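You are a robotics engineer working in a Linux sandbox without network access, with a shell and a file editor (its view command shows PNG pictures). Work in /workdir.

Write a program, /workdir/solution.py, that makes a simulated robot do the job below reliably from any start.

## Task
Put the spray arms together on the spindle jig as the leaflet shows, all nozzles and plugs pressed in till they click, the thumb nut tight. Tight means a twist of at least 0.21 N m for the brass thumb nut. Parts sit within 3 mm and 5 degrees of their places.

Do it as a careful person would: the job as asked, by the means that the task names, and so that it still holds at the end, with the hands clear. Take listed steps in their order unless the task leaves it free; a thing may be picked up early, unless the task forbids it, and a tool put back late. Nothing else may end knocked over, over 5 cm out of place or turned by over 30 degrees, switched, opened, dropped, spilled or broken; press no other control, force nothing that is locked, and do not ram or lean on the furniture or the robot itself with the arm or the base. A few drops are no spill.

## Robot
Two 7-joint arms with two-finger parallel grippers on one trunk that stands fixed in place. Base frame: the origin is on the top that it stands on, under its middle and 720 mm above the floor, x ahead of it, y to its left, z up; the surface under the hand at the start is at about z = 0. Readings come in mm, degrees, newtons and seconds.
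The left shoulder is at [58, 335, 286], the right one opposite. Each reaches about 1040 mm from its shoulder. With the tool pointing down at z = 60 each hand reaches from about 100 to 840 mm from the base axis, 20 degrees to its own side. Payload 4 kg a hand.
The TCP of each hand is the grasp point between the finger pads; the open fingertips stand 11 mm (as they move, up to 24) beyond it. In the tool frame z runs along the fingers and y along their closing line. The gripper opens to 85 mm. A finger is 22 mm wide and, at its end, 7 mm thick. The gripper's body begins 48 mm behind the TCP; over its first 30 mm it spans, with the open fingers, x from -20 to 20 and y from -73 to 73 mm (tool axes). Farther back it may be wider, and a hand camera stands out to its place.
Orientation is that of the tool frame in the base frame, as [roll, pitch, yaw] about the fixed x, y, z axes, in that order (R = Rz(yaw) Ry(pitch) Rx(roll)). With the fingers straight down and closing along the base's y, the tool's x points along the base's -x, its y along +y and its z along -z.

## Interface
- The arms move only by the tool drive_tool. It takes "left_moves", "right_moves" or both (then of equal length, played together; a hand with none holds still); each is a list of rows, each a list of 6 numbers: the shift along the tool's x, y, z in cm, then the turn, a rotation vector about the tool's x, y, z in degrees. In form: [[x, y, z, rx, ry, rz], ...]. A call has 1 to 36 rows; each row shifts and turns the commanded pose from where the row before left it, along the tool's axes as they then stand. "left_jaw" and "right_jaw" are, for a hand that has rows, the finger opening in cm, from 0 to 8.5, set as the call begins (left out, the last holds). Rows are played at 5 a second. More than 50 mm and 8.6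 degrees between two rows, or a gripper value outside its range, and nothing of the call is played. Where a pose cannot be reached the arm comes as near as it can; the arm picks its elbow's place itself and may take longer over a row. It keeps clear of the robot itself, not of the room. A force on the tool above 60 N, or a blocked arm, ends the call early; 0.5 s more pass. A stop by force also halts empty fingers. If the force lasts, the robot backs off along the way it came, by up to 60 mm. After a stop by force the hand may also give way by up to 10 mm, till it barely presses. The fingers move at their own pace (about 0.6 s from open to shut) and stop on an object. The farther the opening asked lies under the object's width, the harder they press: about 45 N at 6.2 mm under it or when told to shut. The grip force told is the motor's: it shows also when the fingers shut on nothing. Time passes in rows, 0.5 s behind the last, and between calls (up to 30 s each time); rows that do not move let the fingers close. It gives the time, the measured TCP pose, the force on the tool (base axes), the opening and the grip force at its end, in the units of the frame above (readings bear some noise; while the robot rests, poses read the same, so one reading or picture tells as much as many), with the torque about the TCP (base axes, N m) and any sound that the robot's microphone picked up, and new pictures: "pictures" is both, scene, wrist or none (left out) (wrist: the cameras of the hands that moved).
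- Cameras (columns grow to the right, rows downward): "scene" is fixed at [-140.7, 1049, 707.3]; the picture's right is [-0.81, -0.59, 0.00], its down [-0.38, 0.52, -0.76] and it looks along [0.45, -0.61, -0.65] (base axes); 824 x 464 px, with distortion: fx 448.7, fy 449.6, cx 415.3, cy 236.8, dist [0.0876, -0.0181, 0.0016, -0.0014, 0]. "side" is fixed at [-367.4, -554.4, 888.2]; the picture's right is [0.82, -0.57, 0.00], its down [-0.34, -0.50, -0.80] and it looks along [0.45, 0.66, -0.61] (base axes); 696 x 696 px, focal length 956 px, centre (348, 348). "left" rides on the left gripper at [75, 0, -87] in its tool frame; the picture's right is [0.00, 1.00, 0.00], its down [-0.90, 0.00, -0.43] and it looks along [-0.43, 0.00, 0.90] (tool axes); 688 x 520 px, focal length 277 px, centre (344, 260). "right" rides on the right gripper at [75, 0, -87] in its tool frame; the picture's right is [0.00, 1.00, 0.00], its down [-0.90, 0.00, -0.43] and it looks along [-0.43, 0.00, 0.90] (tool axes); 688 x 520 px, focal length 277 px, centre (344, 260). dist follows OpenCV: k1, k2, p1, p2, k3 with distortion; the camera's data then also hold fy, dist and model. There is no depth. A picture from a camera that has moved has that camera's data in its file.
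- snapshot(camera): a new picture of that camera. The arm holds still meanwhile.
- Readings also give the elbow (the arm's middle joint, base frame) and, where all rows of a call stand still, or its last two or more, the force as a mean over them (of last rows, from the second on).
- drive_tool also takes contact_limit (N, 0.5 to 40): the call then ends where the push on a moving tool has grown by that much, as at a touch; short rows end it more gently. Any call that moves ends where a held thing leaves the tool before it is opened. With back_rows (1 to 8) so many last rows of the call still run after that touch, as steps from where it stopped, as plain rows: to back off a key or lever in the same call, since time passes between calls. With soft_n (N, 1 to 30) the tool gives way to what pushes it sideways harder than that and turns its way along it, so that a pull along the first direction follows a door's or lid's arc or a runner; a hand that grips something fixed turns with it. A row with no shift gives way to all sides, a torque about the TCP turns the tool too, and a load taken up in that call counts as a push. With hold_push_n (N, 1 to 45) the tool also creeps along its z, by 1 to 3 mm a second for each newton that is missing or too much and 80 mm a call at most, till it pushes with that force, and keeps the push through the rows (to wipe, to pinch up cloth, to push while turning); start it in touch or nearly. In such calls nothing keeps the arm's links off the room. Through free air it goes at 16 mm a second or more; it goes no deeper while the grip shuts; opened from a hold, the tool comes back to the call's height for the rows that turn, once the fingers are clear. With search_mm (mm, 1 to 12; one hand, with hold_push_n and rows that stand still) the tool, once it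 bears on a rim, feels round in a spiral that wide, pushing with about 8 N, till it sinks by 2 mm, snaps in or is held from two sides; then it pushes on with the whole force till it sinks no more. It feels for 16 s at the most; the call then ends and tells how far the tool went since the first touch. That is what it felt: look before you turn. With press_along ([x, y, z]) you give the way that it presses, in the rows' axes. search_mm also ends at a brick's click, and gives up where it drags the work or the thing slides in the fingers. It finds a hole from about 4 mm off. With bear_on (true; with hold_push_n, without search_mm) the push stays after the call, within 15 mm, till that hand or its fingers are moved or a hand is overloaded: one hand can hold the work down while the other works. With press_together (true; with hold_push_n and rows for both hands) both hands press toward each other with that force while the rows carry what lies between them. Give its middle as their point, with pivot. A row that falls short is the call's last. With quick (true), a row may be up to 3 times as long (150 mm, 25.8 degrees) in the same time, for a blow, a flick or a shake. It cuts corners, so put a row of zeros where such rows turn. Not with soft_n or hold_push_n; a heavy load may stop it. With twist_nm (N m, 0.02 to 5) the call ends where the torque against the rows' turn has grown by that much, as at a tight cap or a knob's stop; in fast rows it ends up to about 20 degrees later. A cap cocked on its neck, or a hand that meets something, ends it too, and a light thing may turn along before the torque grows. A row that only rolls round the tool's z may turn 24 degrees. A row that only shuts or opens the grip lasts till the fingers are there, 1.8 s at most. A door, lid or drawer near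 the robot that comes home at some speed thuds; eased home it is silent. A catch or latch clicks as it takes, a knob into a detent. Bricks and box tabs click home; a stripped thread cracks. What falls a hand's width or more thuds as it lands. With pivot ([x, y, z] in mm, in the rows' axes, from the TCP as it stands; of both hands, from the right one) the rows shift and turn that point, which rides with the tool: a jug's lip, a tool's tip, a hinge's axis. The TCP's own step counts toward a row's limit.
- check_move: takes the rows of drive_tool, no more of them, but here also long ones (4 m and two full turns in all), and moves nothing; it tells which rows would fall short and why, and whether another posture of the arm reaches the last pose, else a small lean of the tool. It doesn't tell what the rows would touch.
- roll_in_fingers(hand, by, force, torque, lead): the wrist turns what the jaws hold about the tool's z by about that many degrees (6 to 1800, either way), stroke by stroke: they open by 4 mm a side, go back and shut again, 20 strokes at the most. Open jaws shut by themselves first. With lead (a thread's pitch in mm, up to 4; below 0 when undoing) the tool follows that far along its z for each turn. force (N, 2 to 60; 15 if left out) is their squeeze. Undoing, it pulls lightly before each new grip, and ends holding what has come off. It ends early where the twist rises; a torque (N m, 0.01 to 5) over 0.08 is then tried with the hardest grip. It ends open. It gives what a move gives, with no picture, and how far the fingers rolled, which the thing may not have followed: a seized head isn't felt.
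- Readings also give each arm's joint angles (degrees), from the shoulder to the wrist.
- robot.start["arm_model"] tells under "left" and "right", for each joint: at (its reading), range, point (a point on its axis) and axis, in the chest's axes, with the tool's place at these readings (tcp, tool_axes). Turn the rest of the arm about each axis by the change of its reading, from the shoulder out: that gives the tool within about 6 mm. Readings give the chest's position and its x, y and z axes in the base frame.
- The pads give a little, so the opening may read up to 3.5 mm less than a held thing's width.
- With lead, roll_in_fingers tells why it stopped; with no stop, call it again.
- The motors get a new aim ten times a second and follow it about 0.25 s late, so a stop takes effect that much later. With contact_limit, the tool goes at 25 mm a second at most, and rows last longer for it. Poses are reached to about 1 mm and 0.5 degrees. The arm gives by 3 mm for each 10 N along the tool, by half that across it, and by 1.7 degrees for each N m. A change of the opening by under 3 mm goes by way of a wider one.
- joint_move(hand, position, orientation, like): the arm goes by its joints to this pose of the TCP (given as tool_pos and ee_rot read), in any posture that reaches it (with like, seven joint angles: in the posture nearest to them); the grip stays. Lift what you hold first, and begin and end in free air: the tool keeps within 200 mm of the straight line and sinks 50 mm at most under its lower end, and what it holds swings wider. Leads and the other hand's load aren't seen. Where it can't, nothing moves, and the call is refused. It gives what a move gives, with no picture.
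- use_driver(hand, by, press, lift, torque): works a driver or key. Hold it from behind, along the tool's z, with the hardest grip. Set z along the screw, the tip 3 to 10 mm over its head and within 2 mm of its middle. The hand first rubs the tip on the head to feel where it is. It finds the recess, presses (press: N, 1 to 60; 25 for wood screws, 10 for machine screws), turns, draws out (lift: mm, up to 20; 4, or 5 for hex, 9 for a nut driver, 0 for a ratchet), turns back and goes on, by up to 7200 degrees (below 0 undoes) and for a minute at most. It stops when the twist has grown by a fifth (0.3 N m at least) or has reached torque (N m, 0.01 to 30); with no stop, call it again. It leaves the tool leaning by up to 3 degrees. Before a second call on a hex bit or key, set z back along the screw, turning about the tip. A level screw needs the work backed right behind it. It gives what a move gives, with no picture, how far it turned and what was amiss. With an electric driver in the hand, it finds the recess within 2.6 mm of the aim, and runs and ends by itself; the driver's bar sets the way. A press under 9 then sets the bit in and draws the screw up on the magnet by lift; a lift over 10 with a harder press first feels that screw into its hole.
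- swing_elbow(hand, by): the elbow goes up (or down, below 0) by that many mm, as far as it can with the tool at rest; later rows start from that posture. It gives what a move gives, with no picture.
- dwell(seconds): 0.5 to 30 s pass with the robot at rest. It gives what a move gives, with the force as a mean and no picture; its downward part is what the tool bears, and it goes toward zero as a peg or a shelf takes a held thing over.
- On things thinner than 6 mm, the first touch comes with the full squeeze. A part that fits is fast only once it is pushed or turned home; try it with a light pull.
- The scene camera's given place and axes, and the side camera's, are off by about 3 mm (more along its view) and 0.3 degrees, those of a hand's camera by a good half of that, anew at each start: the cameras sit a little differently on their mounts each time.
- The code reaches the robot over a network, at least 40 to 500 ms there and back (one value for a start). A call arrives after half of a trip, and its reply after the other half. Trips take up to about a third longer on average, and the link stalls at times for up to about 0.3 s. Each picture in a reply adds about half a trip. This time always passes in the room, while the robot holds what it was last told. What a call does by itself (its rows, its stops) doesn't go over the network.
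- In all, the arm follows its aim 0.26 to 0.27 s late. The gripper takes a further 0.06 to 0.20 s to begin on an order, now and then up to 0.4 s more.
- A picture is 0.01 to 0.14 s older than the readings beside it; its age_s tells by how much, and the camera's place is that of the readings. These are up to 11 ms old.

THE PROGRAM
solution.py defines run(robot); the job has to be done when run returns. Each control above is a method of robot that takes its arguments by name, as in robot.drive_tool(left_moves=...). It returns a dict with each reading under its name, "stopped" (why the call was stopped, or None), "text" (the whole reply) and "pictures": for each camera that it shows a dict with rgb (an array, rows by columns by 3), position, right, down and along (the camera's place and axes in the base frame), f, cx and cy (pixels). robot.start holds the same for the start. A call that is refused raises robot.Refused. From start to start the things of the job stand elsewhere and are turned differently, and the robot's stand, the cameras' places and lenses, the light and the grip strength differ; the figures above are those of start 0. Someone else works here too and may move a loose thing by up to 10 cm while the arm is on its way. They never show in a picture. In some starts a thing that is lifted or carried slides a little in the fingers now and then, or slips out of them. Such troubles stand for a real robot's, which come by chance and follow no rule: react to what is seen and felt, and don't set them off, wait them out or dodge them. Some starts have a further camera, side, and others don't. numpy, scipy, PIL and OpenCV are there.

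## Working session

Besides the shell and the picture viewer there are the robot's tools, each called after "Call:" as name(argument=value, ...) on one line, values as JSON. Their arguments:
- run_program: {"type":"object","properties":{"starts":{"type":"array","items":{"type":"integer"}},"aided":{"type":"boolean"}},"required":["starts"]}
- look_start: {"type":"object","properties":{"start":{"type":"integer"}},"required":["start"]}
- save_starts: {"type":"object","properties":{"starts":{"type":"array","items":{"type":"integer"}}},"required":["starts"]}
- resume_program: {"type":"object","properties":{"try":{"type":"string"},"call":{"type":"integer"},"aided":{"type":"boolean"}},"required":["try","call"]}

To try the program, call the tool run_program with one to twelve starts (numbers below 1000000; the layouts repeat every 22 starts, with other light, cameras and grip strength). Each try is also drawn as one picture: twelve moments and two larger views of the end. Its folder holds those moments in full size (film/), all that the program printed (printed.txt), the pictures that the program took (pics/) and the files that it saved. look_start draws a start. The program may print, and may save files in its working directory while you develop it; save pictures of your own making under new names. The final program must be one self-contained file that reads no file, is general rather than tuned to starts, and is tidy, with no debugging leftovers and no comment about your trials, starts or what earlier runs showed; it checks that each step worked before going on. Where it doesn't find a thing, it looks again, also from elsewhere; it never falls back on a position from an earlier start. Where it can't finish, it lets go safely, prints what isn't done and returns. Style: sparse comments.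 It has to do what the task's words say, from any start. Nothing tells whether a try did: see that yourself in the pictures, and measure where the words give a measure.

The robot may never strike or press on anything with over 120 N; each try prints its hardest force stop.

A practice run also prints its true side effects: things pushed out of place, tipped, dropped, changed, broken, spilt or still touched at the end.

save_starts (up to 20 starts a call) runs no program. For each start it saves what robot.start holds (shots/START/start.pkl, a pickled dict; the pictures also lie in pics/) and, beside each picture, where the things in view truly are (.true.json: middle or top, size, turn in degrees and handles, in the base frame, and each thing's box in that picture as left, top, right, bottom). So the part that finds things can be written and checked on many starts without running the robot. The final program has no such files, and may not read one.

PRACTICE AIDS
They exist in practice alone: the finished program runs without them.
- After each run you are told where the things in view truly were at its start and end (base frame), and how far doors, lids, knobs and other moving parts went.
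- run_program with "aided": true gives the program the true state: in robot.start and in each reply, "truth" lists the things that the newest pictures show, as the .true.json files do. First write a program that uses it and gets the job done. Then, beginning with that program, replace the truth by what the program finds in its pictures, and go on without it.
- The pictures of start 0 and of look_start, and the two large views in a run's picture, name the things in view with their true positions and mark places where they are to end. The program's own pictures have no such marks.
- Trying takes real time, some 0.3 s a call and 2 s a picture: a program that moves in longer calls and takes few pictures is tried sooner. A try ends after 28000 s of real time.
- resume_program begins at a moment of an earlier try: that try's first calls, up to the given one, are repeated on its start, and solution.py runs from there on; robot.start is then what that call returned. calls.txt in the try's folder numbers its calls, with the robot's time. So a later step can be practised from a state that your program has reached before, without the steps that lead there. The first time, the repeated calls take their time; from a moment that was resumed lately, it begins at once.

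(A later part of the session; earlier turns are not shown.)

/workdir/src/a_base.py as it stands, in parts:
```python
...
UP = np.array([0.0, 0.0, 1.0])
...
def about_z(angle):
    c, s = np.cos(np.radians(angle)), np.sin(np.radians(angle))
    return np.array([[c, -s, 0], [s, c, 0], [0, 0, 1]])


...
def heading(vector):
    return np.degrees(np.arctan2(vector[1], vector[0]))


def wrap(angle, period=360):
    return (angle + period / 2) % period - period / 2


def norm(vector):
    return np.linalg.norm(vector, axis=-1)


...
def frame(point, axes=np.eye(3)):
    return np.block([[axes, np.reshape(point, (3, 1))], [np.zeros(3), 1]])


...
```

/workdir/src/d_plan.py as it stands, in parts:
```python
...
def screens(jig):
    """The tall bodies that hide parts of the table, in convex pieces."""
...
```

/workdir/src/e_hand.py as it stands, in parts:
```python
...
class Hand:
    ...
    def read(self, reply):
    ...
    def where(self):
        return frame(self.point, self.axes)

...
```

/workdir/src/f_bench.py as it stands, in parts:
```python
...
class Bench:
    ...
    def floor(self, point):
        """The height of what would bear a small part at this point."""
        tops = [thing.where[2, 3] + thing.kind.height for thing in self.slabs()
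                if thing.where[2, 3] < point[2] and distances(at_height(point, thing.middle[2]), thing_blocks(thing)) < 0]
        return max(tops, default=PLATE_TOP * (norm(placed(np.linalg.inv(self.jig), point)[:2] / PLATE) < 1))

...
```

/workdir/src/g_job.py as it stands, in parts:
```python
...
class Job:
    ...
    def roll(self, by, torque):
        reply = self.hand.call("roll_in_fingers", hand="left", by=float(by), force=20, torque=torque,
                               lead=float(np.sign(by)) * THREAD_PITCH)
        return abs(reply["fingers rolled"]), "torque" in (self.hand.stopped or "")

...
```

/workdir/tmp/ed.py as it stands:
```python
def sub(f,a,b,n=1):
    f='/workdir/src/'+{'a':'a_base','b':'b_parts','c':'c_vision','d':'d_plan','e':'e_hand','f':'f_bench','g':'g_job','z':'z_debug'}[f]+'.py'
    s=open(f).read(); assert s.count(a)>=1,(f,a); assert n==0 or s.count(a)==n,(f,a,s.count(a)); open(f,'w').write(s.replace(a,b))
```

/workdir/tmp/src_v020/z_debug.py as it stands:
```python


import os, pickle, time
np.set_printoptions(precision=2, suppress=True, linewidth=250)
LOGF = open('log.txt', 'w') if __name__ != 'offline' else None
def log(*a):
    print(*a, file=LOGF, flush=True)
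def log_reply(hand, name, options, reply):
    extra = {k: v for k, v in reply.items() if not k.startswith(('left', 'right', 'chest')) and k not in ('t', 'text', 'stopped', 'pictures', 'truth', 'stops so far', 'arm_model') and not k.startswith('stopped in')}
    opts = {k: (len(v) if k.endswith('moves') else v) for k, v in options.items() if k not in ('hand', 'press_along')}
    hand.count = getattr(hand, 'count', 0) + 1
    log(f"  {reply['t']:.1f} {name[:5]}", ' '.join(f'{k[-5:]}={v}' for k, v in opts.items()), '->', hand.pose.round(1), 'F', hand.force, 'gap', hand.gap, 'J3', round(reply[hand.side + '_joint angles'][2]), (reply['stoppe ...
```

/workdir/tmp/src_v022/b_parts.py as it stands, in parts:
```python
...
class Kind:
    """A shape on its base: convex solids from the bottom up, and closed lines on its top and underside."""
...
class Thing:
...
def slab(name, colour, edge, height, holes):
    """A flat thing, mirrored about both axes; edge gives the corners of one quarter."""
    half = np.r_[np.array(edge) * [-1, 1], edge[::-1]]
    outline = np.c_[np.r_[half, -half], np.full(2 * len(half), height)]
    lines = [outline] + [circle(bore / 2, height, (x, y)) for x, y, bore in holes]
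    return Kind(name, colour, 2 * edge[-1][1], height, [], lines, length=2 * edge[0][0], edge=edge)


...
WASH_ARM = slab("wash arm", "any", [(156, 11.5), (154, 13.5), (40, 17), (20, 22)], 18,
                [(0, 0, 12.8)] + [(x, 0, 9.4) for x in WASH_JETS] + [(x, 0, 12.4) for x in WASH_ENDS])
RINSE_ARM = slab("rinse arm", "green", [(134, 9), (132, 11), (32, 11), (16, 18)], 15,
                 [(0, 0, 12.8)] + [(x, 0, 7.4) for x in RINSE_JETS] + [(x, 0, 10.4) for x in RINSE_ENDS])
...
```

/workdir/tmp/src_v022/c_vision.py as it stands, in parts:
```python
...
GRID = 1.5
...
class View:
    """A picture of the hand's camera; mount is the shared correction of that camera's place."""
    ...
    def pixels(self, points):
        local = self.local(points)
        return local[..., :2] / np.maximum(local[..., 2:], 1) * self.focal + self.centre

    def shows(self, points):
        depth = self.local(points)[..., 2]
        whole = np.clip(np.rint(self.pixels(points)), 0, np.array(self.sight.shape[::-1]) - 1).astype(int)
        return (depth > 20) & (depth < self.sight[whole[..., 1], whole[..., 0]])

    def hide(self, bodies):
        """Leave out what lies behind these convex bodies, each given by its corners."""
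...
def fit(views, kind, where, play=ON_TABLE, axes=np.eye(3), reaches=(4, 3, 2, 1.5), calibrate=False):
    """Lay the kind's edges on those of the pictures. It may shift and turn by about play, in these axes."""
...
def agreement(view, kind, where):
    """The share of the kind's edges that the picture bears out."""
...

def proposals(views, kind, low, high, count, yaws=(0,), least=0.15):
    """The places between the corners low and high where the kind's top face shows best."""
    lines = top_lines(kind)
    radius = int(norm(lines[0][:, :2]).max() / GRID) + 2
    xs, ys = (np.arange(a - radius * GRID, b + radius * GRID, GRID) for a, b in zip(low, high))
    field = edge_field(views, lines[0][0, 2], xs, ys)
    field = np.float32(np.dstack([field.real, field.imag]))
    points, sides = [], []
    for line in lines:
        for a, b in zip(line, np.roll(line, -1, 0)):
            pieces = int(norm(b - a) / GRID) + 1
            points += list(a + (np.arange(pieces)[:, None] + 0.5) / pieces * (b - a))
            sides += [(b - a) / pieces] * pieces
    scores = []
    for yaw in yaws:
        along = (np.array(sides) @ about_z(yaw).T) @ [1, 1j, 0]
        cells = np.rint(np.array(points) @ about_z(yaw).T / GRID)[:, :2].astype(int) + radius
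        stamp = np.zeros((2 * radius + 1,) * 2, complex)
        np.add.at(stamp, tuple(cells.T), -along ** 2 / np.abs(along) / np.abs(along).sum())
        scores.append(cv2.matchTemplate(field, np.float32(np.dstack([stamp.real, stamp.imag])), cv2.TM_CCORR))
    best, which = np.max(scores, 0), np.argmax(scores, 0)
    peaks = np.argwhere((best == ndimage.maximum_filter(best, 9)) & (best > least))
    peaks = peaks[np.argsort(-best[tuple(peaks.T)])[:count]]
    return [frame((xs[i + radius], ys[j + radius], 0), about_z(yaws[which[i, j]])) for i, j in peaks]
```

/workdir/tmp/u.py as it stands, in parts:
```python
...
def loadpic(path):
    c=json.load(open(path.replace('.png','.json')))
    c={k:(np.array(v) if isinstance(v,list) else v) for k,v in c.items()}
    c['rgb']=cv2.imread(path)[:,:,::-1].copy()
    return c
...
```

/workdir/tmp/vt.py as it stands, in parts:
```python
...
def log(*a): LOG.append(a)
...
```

View /workdir/tmp/a.png

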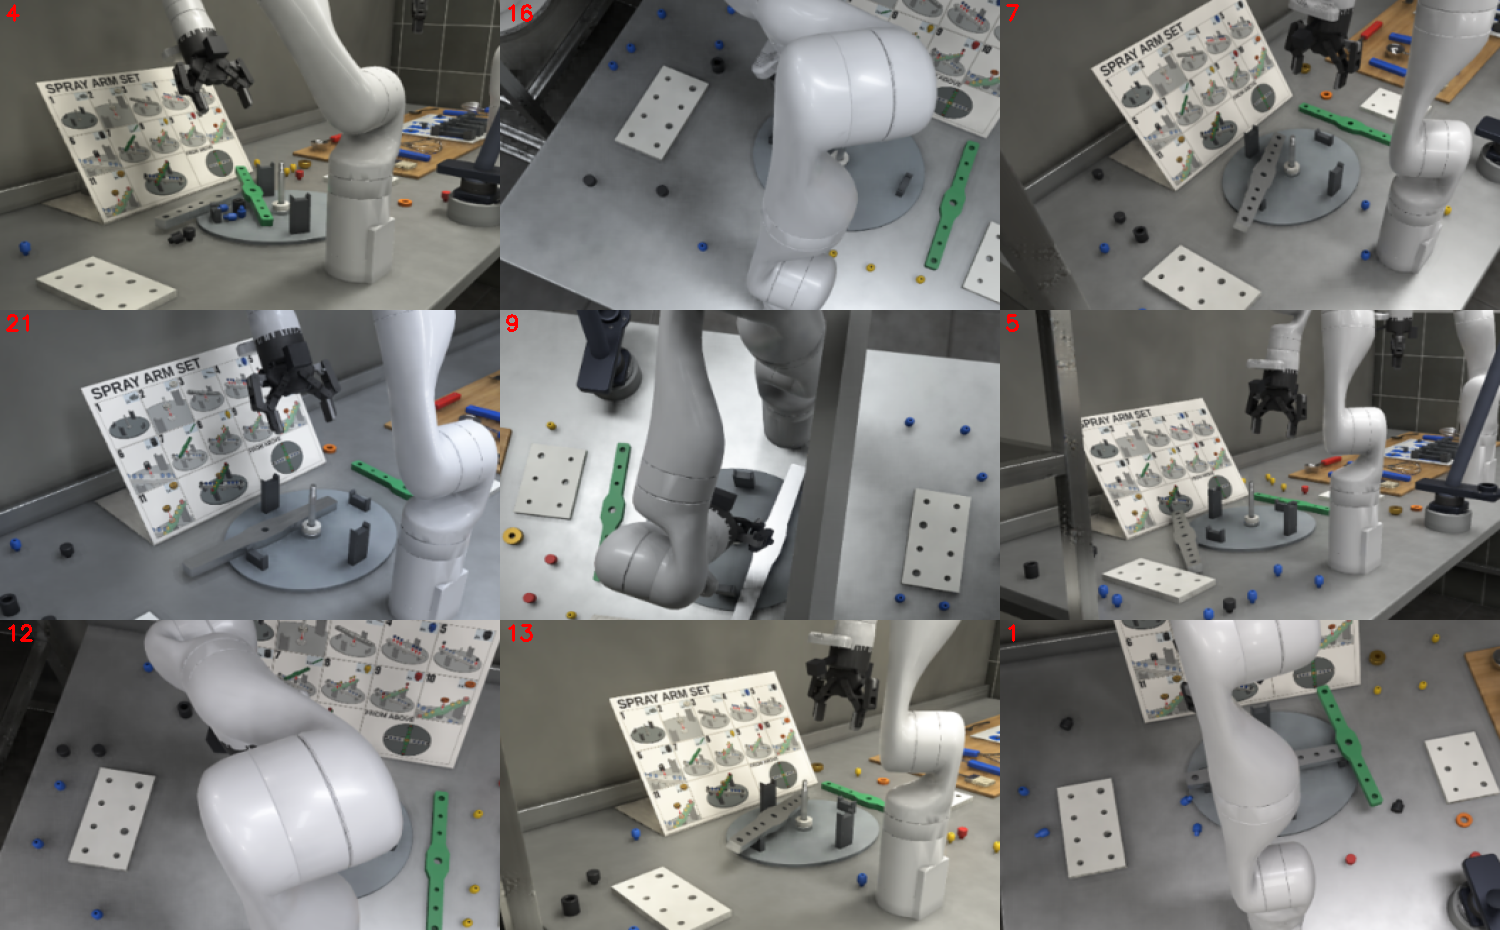

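```bash
cd /workdir
cd tmp; cat r4.py | head -30; grep -n -A14 "FORCED DROP wash arm" ../runs/025_start7/log.txt | cut -c1-170; sed -n 44,64p ../runs/025_start7/calls.txt | tr '\n' ';'; ls ../runs/025_start7/pics | grep png | tr '\n' ' ' | cut -c1-600; cat ../runs/025_start7/pics/004_left.json | head -c 600
```

```text
from vt import *
import re
L={s%22:v for s,v in pickle.load(open('layouts.pkl','rb')).items()}
def run_views(folder,first=1,last=13):
    line=[l for l in open(folder+'/log.txt') if l.startswith('jig')][0]
    v=[float(x) for x in re.findall(r'-?\d+\.?\d*(?:e-?\d+)?',line)]
    jig=frame((v[0],v[1],0),about_z(v[2]));mount=np.array(v[3:9])
    vs=[]
    for f in sorted(glob.glob(folder+'/pics/*_left.png'))[1:][first:last]:
        w=View(loadpic(f),85,mount);w.hide(screens(jig));vs.append(w)
    return jig,mount,vs
if __name__=='__main__':
  for s in (0,1,2,3,4,5,6,7,9,11):
    jig,mount,vs=run_views(f'/workdir/runs/020_start{s}')
    b=Bench(NoHand());b.jig=jig;LOG.clear();t0=time.time()
    b.recognise(vs,*placed(jig,TABLE_CORNERS)[:,:2])
    print(s,round(time.time()-t0),'missing',[k.name for k in b.missing()],flush=True)
    L[s]=(jig,[(x.kind.name,x.kind.length,x.where) for x in b.loose])
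  pickle.dump(L,open('layouts22.pkl','wb'))
127:FORCED DROP wash arm 0.92 [ 373.9  340.1  153.6 -248.3   39.9]
128-  155.6 drive moves=3 t_jaw=4.8 -> [343.1 263.1 161.3  89.4  40.2] F [-0.8 -0.2 -0.5] gap 47.4 J3 -15  
129-  156.9 drive moves=2 t_jaw=3.2 -> [343.2 263.3 161.3  89.5  40.1] F [ 1.2 -0.3  0.1] gap 31.6 J3 -15  
130-TROUBLE the wash arm slipped out of the fingers
131-  look
132-   TRUTH wash arm [([369.0, 341.0, 41.0], 22)]
133-  159.5 drive moves=7 t_jaw=8.5 -> [ 385.6  221.9  229.5 -224.7   25.4] F [-0.1 -0.9  0.2] gap 85.0 J3 -9  
134-  look
135-  161.9 drive moves=6 t_jaw=8.5 -> [344.  185.5 181.7  89.7  37.1] F [ 0.8 -0.2 -0.4] gap 85.0 J3 -18  
136-  look
137-  167.2 drive moves=16 t_jaw=8.5 -> [ 404.2  298.1  245.7 -149.9   24.9] F [-0.3  0.5 -0.4] gap 85.0 J3 9  
138-  look
139-  171.8 drive moves=10 t_jaw=8.5 -> [590.5 617.4 285.9 -75.2  12.2] F [-0.4  0.2 -0.3] gap 85.0 J3 27  
140-  look
141-  173.8 drive moves=4 t_jaw=8.5 -> [502.  587.  268.1 -59.6 -12. ] F [-0.3  0.7  1.2] gap 85.0 J3 44  
44 106.8 s snapshot;45 111.2 s drive_tool;46 111.4 s snapshot;47 113.2 s drive_tool;48 113.5 s snapshot;49 115.5 s drive_tool;50 116.6 s drive_tool;51 118.0 s drive_tool;52 119.5 s drive_tool;53 125.0 s drive_tool;54 126.7 s swing_elbow;55 127.0 s snapshot;56 128.3 s drive_tool;57 134.2 s drive_tool;58 136.3 s drive_tool;59 137.6 s drive_tool;60 140.4 s drive_tool;61 140.6 s snapshot;62 143.3 s drive_tool;63 143.5 s snapshot;64 145.0 s drive_tool;000_left.png 000_right.png 000_scene.png 000_side.png 004_left.png 007_left.png 009_left.png 012_left.png 015_left.png 017_left.png 019_left.png 023_left.png 026_left.png 028_left.png 031_left.png 033_left.png 035_left.png 039_left.png 041_left.png 051_left.png 054_left.png 056_left.png 059_left.png 061_left.png 070_left.png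 077_left.png 080_left.png 082_left.png 091_left.png 094_left.png 096_left.png 098_left.png 101_left.png 104_left.png 106_left.png 110_left.png 112_left.png 116_left.png 118_left.png 120_left.png 122_left.png 125_left.png 126_left.png 128_left.png 130_left.png 133_left.png 
{"position": [420.8, 348.5, 398.2], "right": [1.0, -0.0026, -0.0014], "down": [-0.0021, -0.9631, 0.2691], "along": [-0.0021, -0.2691, -0.9631], "f": 277.2, "cx": 344.0, "cy": 260.0, "age_s": 0.021}
```

```bash
cd /workdir/tmp; cat > d25.py <<'E'
from vt import *
import re,ast,os
def drops(folder):
    L=open(folder+'/log.txt').read().split('\n')
    v=[float(x) for x in re.findall(r'-?\d+\.?\d*(?:e-?\d+)?',[l for l in L if l.startswith('jig')][0])]
    jig=frame((v[0],v[1],0),about_z(v[2]));mount=np.array(v[3:9])
    pics=sorted(glob.glob(folder+'/pics/*_left.png'),key=lambda f:int(os.path.basename(f).split('_')[0]))[1:]
    n=0;out=[];cur=None;gap=85
    for l in L:
        if m:=re.search(r'gap ([\d.]+) J3',l): gap=float(m[1])
        if l.startswith('FORCED DROP'):
            cur=dict(name=re.match(r'FORCED DROP ([a-z ]+) \d',l)[1],pics=[],truth=None,jig=jig,mount=mount,folder=folder,at=np.array([float(x) for x in l.split('[')[1][:-1].split()]));out.append(cur)
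        elif l=='  look':
            if cur is not None and len(cur['pics'])<13: cur['pics'].append((pics[n],gap))
            n+=1
        elif l.startswith('   TRUTH') and cur and len(cur['pics'])<5: cur['truth']=ast.literal_eval(l[l.index('['):])
        elif l.startswith('plan'): cur=None
    return out
def views(d,sl=slice(1,4)):
    vs=[View(loadpic(f),g,d['mount']) for f,g in d['pics'][sl]]
    for w in vs: w.hide(screens(d['jig']))
    return vs
ARMS=[d for f in sorted(glob.glob('/workdir/runs/025_*')) for d in drops(f) if 'arm' in d['name']]
if __name__=='__main__':
    ims=[]
    for d in ARMS:
        print(d['folder'][-7:],d['name'],d['truth'],len(d['pics']))
    for d in [ARMS[i] for i in (1,2,4,5,7,9,10,13)]:
        ims.append(np.hstack([cv2.resize(loadpic(f)['rgb'][:400,44:644],(400,267),interpolation=cv2.INTER_AREA) for f,g in d['pics'][1:3]]))
    cv2.imwrite('a.png',np.vstack([np.hstack(ims[i:i+2]) for i in (0,2,4,6)])[...,::-1])
E
python d25.py
```

```text
_start1 wash arm [([345.0, 271.0, 41.0], 0)] 13
_start1 rinse arm [([351.0, 132.0, 57.0], 0)] 13
start12 wash arm [([391.0, 449.0, 30.0], 154)] 13
start13 wash arm [([375.0, 325.0, 39.0], 22)] 13
start16 wash arm [([367.0, 452.0, 20.0], 0)] 13
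start17 wash arm [([352.0, 556.0, 9.0], 0)] 3
start17 rinse arm [([365.0, 175.0, 8.0], 0)] 3
start21 wash arm [([341.0, 385.0, 20.0], 180)] 13
_start3 wash arm [([284.0, 543.0, 9.0], 0)] 3
_start3 rinse arm [([384.0, 186.0, 8.0], 0)] 3
_start4 wash arm [([356.0, 442.0, 16.0], 20)] 3
_start4 rinse arm [([363.0, 210.0, 33.0], 8)] 13
_start5 wash arm [([389.0, 435.0, 18.0], 14)] 13
_start7 wash arm [([369.0, 341.0, 41.0], 22)] 13
_start8 wash arm [([302.0, 508.0, 9.0], 0)] 3
_start9 wash arm [([323.0, 458.0, 9.0], 180)] 3
```

View /workdir/tmp/a.png

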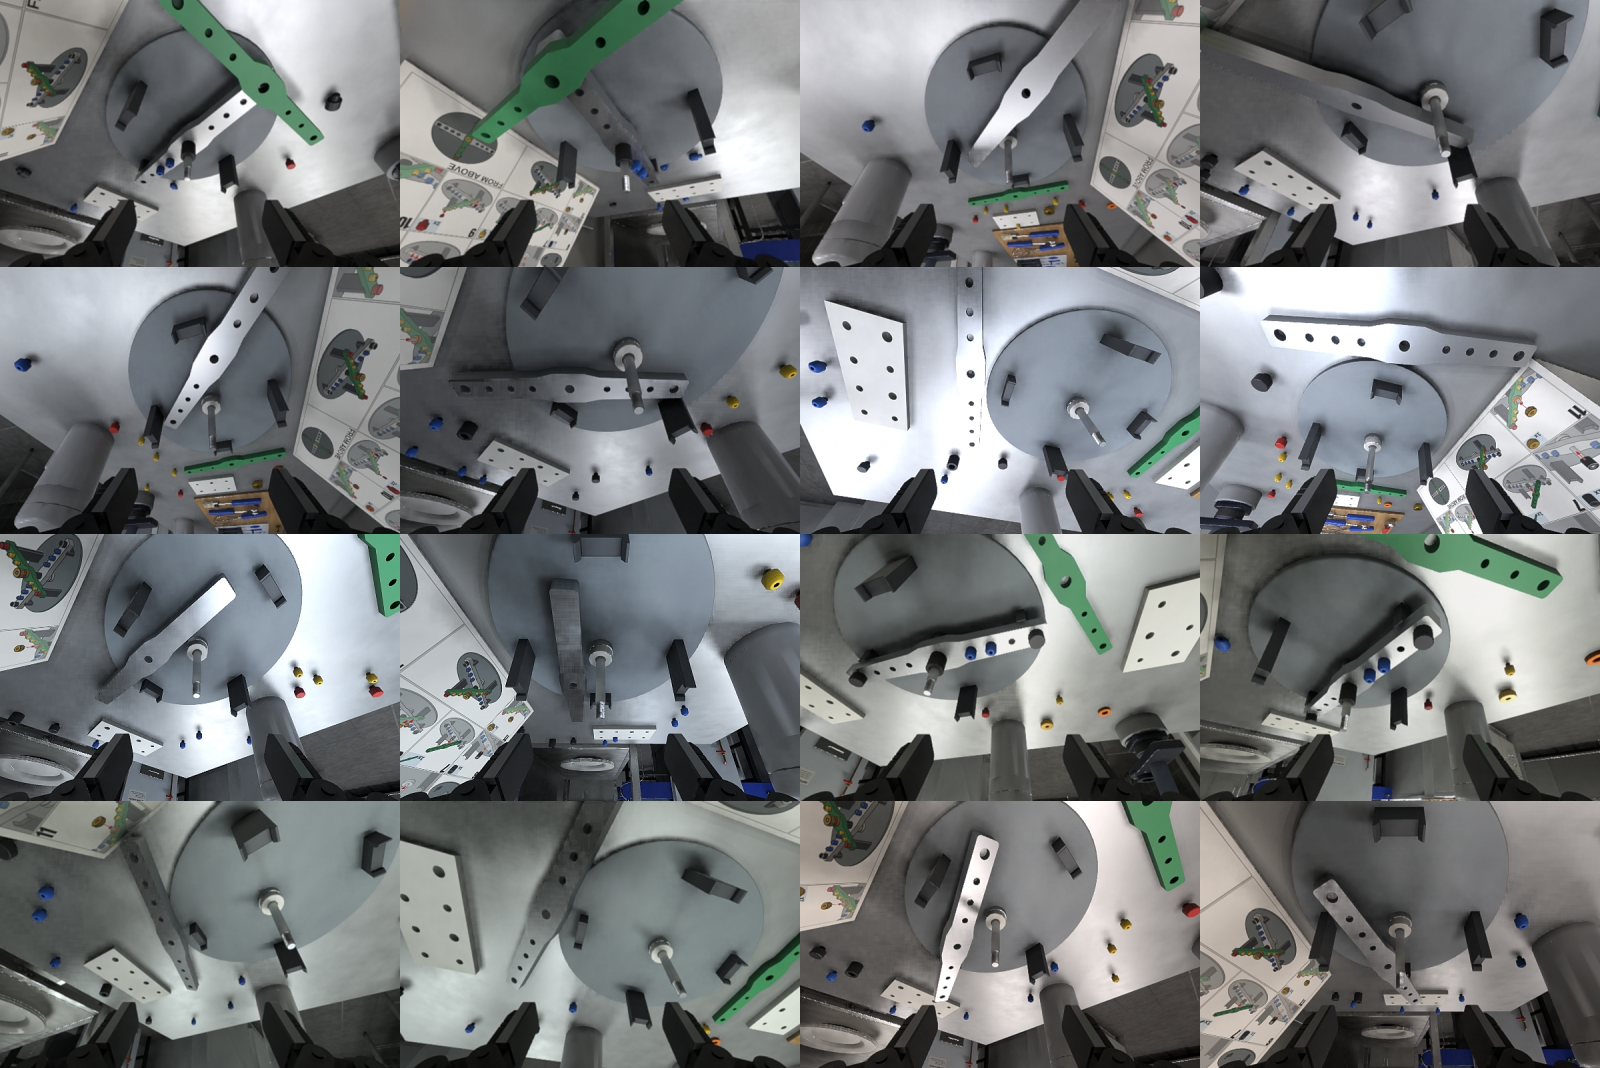

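```bash
cd /workdir/tmp; python - <<'E'
from ed import sub
sub('b','''    return Kind(name, colour, 2 * edge[-1][1], height, [], lines, length=2 * edge[0][0], edge=edge)''',
'''    underside = tuple(line * [1, 1, 0] for line in lines[:2])
    return Kind(name, colour, 2 * edge[-1][1], height, [], lines, 0, underside, 2 * edge[0][0], edge)''')
s=open('/workdir/src/c_vision.py').read()
s=s.replace('''    points, sides = [], []
    for line in lines:
        for a, b in zip(line, np.roll(line, -1, 0)):
            pieces = int(norm(b - a) / GRID) + 1
            points += list(a + (np.arange(pieces)[:, None] + 0.5) / pieces * (b - a))
            sides += [(b - a) / pieces] * pieces
    scores = []
''','''    (points, sides), scores = strokes(lines, GRID), []
''').replace("(np.array(sides) @","(sides @").replace("np.rint(np.array(points) @","np.rint(points @")
s=s.replace('''def proposals(views''','''def strokes(lines, spacing):
    """The middles and the spans of short pieces of these closed lines."""
    points, sides = [], []
    for line in lines:
        for a, b in zip(line, np.roll(line, -1, 0)):
            pieces = int(norm(b - a) / spacing) + 1
            points += list(a + (np.arange(pieces)[:, None] + 0.5) / pieces * (b - a))
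            sides += [(b - a) / pieces] * pieces
    return np.array(points), np.array(sides)


def proposals(views''')
s+='''

def edge_distances(view):
    """For twelve directions: how far each pixel is from a sharp edge that runs that way."""
    dx, dy = (cv2.Sobel(view.image, cv2.CV_32F, k, 1 - k) for k in (1, 0))
    edges = cv2.Canny(np.int16(dx), np.int16(dy), 14, 24, L2gradient=True) > 0
    runs = np.angle(-((dx + 1j * dy) ** 2).sum(2), deg=True) / 2
    return np.array([cv2.distanceTransform(np.uint8(~edges | (np.abs(wrap(runs - 15 * k, 180)) > 16)), cv2.DIST_L2, 3)
                     for k in range(12)])


def tumbled_proposals(views, kind, low, high):
    """Where a flat thing may lie at any height and lean: poses drawn by lot, the best of them refined in rounds."""
    chance, fields = np.random.default_rng(0), [edge_distances(view) for view in views]
    points, sides = strokes([kind.lines[0]] + [line[::8] for line in kind.lines[1:]], 16)
    ends = np.stack([points, points + sides / 4]) - kind.height * UP

    def rate(poses, tolerance):
        axes = Rotation.from_euler("ZYX", poses[:, 3:], degrees=True).as_matrix()
        spots, total = poses[:, None, None, :3] + ends @ axes[:, None].transpose(0, 1, 3, 2), 0
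        for view, field in zip(views, fields):
            uv = view.pixels(spots)
            k = np.rint(heading((uv[:, 1] - uv[:, 0]).T).T / 15).astype(int) % 12
            column, row = np.clip(np.rint(uv[:, 0]).astype(int), 0, np.array(field.shape[:0:-1]) - 1).transpose(2, 0, 1)
            total += np.where(view.shows(spots[:, 0]), np.maximum(1 - field[k, row, column] / tolerance, 0), 0.3).mean(1)
        return total

    poses = chance.uniform([*low, kind.height, 0, -20, -10], [*high, 100, 180, 20, 10], (60000, 6))
    for tolerance, kept in ((16, 1500), (11, 600), (8, 250), (6, 100), (4, 50), (3, 30), (2.5, 20), (2, 12)):
        poses = poses[np.argsort(-np.concatenate([rate(part, tolerance) for part in np.array_split(poses, 20)]))]
        cells = np.floor(poses[:, :5] / (tolerance * np.array([3, 3, 4, 1, 2])))
        best = poses[np.sort(np.unique(cells, axis=0, return_index=True)[1])[:kept]]
        steps = chance.normal(size=(8000 // kept, kept, 6)) * tolerance * [0.7, 0.7, 1, 0.3, 0.6, 1.5]
        poses = np.vstack([best, *(best + steps * chance.uniform(0, 1.5, (len(steps), kept, 1)))])
    return [frame(pose[:3], Rotation.from_euler("ZYX", pose[3:], degrees=True).as_matrix()) @ frame(-kind.height * UP)
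            for pose in best]
'''
open('/workdir/src/c_vision.py','w').write(s)
E
cat > t6.py <<'E'
from d25 import *
from dataclasses import replace
ims=[]
for d in ARMS[int(sys.argv[1])::2]:
    kind=WASH_ARM if 'wash' in d['name'] else RINSE_ARM
    vs=views(d);t0=time.time();c=d['at'][:2]
    P=tumbled_proposals(vs,kind,c-130,c+130);t1=time.time()-t0
    res=[]
    for w in P:
        w=fit(vs,kind,w,[10,10,10,10,10,10],reaches=(4,3,2,1.5))
        res.append((np.mean([agreement(v,kind,w) for v in vs]),w))
    k=int(np.argmax([r[0] for r in res]));sc,w=res[k]
    holes=[round(agreement(v,replace(kind,lines=kind.lines[2:]),w),2) for v in vs]
    print(d['folder'][-7:],d['name'],round(t1),'rank',k,round(sc,2),'err',(Thing(kind,w).middle-d['truth'][0][0]).round(1),'tilt',round(np.degrees(np.arccos(w[2,2]))),d['truth'][0][1],np.array(holes),np.array([r[0] for r in res[:6]]),flush=True)
E
(python t6.py 0 > a.txt 2>&1 & python t6.py 1 > b.txt 2>&1; wait); cat a.txt b.txt
```

```text
_start1 wash arm 7 rank 3 0.29 err [ 19.9  -0.6 -11.3] tilt 66 0 [0.7  0.08 0.07] [0.26 0.27 0.06 0.29 0.27 0.05]
start12 wash arm 7 rank 9 0.36 err [  7.  133.1  72. ] tilt 21 154 [0.   0.08 0.89] [0.35 0.35 0.07 0.08 0.36 0.34]
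start16 wash arm 8 rank 0 0.85 err [ 0.7 -0.2 -0.1] tilt 1 0 [0.81 0.9  0.84] [0.85 0.85 0.85 0.85 0.85 0.85]
start17 rinse arm 5 rank 4 0.48 err [129.  109.7  24.6] tilt 56 0 [0.7  0.31] [0.   0.   0.   0.4  0.48 0.41]
_start3 wash arm 6 rank 0 0.83 err [ 0.4 -0.2 -0.1] tilt 1 0 [0.82 0.82] [0.83 0.83 0.48 0.48 0.04 0.48]
_start4 wash arm 6 rank 4 0.78 err [-0.2 -0.6 -0.7] tilt 20 20 [0.84 0.84] [0.77 0.77 0.77 0.77 0.78 0.77]
_start5 wash arm 8 rank 10 0.76 err [ 0.2  0.3 -0.3] tilt 14 14 [0.91 0.92 0.87] [0.76 0.76 0.76 0.34 0.34 0.76]
_start8 wash arm 5 rank 1 0.91 err [-0.5 -0.7  0. ] tilt 1 0 [0.85 0.84] [0.91 0.91 0.9  0.9  0.91 0.5 ]
_start1 rinse arm 7 rank 4 0.4 err [145.7  67.8 -44.1] tilt 70 0 [0.09 0.21 0.98] [0.11 0.06 0.07 0.2  0.4  0.4 ]
start13 wash arm 7 rank 3 0.84 err [ 0.2 -0.2 -0.1] tilt 22 22 [0.72 0.76 0.83] [0.84 0.84 0.84 0.84 0.84 0.84]
start17 wash arm 5 rank 4 0.79 err [0.4 0.2 0.3] tilt 0 0 [0.88 0.94] [0.03 0.79 0.08 0.1  0.79 0.03]
start21 wash arm 8 rank 5 0.52 err [-1.1 -9.4  0.1] tilt 1 180 [0.04 0.13 0.01] [0.07 0.08 0.08 0.08 0.22 0.52]
_start3 rinse arm 5 rank 10 0.46 err [ 21.8 135.9  91.5] tilt 65 0 [0.21 0.87] [0.35 0.35 0.   0.34 0.33 0.16]
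_start4 rinse arm 7 rank 1 0.78 err [ 0.1  0.2 -0.6] tilt 8 8 [0.77 0.71 0.7 ] [0.78 0.78 0.78 0.78 0.   0.31]
_start7 wash arm 8 rank 2 0.88 err [-0.5 -0.5 -1.1] tilt 22 22 [0.85 0.9  0.93] [0.88 0.88 0.88 0.88 0.09 0.88]
_start9 wash arm 5 rank 5 0.59 err [-113.  -154.1  100.5] tilt 91 180 [0.99 0.22] [0.14 0.18 0.1  0.14 0.1  0.59]
```

```bash
cd /workdir/tmp; python - <<'E'
from ed import sub
sub('c','''            total += np.where(view.shows(spots[:, 0]), np.maximum(1 - field[k, row, column] / tolerance, 0), 0.3).mean(1)
''','''            along, across = (np.maximum(1 - field[j, row, column] / tolerance, 0) for j in (k, k - 6))
            total += np.where(view.shows(spots[:, 0]), along - 0.5 * across, 0.15).mean(1)
''')
sub('c','''    poses = chance.uniform([*low, kind.height, 0, -20, -10], [*high, 100, 180, 20, 10], (60000, 6))
''','''    least, most = np.array([[*low, kind.height - 2, -10, -30, -40], [*high, 110, 190, 30, 40]])
    poses = chance.triangular(least, [*(low + high) / 2, kind.height, 90, 0, 0], most, (60000, 6))
    poses[:, 3] = chance.uniform(0, 180, len(poses))
''')
sub('c','''(len(steps), kept, 1)))])
''','''(len(steps), kept, 1)))]).clip(least, most)
''')
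E
(python t6.py 0 > a.txt 2>&1 & python t6.py 1 > b.txt 2>&1; wait); cat a.txt b.txt
```

```text
_start1 wash arm 8 rank 0 0.77 err [-0.  -1.2 -0. ] tilt 3 0 [0.53 0.75 0.53] [0.77 0.76 0.77 0.77 0.76 0.77]
start12 wash arm 8 rank 10 0.43 err [-98.  147.5  15.8] tilt 36 154 [0.05 0.99 0.23] [0.22 0.08 0.08 0.22 0.4  0.42]
start16 wash arm 9 rank 8 0.85 err [ 0.7 -0.2 -0.1] tilt 1 0 [0.81 0.9  0.83] [0.85 0.85 0.85 0.85 0.85 0.85]
start17 rinse arm 5 rank 2 0.89 err [-0.5  0.3 -0.8] tilt 0 0 [0.95 0.84] [0.89 0.89 0.89 0.52 0.02 0.53]
_start3 wash arm 5 rank 1 0.84 err [ 0.4 -0.2 -0.1] tilt 1 0 [0.82 0.82] [0.83 0.84 0.83 0.1  0.52 0.03]
_start4 wash arm 6 rank 0 0.77 err [-0.2 -0.6 -0.7] tilt 20 20 [0.84 0.84] [0.77 0.77 0.03 0.02 0.09 0.03]
_start5 wash arm 8 rank 5 0.76 err [ 0.2  0.3 -0.3] tilt 14 14 [0.91 0.92 0.87] [0.76 0.76 0.76 0.76 0.76 0.76]
_start8 wash arm 5 rank 0 0.91 err [-0.5 -0.7  0. ] tilt 1 0 [0.85 0.84] [0.91 0.91 0.91 0.91 0.9  0.9 ]
_start1 rinse arm 6 rank 2 0.8 err [ 0.7 -0.3 -0.5] tilt 0 0 [0.68 0.82 0.76] [0.8 0.8 0.8 0.8 0.8 0.8]
start13 wash arm 8 rank 5 0.85 err [ 0.2 -0.2 -0.1] tilt 22 22 [0.74 0.76 0.83] [0.84 0.84 0.84 0.84 0.84 0.85]
start17 wash arm 6 rank 2 0.79 err [0.4 0.2 0.3] tilt 0 0 [0.88 0.94] [0.79 0.79 0.79 0.79 0.45 0.79]
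start21 wash arm 8 rank 1 0.68 err [-0.5 -0.1 -0. ] tilt 1 180 [0.03 0.15 0.  ] [0.68 0.68 0.68 0.68 0.68 0.68]
_start3 rinse arm 4 rank 10 0.51 err [-108.9  111.1   43.2] tilt 45 0 [0.25 0.97] [0.11 0.19 0.   0.12 0.37 0.34]
_start4 rinse arm 7 rank 2 0.78 err [ 0.1  0.2 -0.6] tilt 8 8 [0.77 0.71 0.7 ] [0.78 0.78 0.78 0.78 0.78 0.78]
_start7 wash arm 8 rank 5 0.88 err [-0.5 -0.5 -1.1] tilt 22 22 [0.85 0.9  0.93] [0.88 0.88 0.88 0.88 0.88 0.88]
_start9 wash arm 5 rank 1 0.67 err [0.5 0.1 0.1] tilt 1 180 [0. 0.] [0.67 0.67 0.2  0.09 0.54 0.09]
```

```bash
cd /workdir; wc -l src/*; cat build.sh; ls runs | tail -30
```

```text
   69 src/a_base.py
  112 src/b_parts.py
  263 src/c_vision.py
  265 src/d_plan.py
  121 src/e_hand.py
  203 src/f_bench.py
  407 src/g_job.py
   20 src/z_debug.py
 1460 total
#!/bin/bash
# ./build.sh [final] [extra.py] : concatenates src into solution.py ("final" strips lines marked #DBG)
cd /workdir
if [ "$1" = final ]; then cat src/[a-g]_*.py | grep -v '#DBG' > solution.py
else cat src/[a-g]_*.py src/z_debug.py $1 > solution.py; fi
python -m py_compile solution.py && wc -l solution.py
020_start6
020_start7
020_start9
021_start4
022_start0
022_start10
022_start14
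022_start15
022_start16
022_start17
022_start18
022_start19
022_start2
022_start20
022_start4
022_start7
023_start4
024_start4
025_start1
025_start12
025_start13
025_start16
025_start17
025_start21
025_start3
025_start4
025_start5
025_start7
025_start8
025_start9
```

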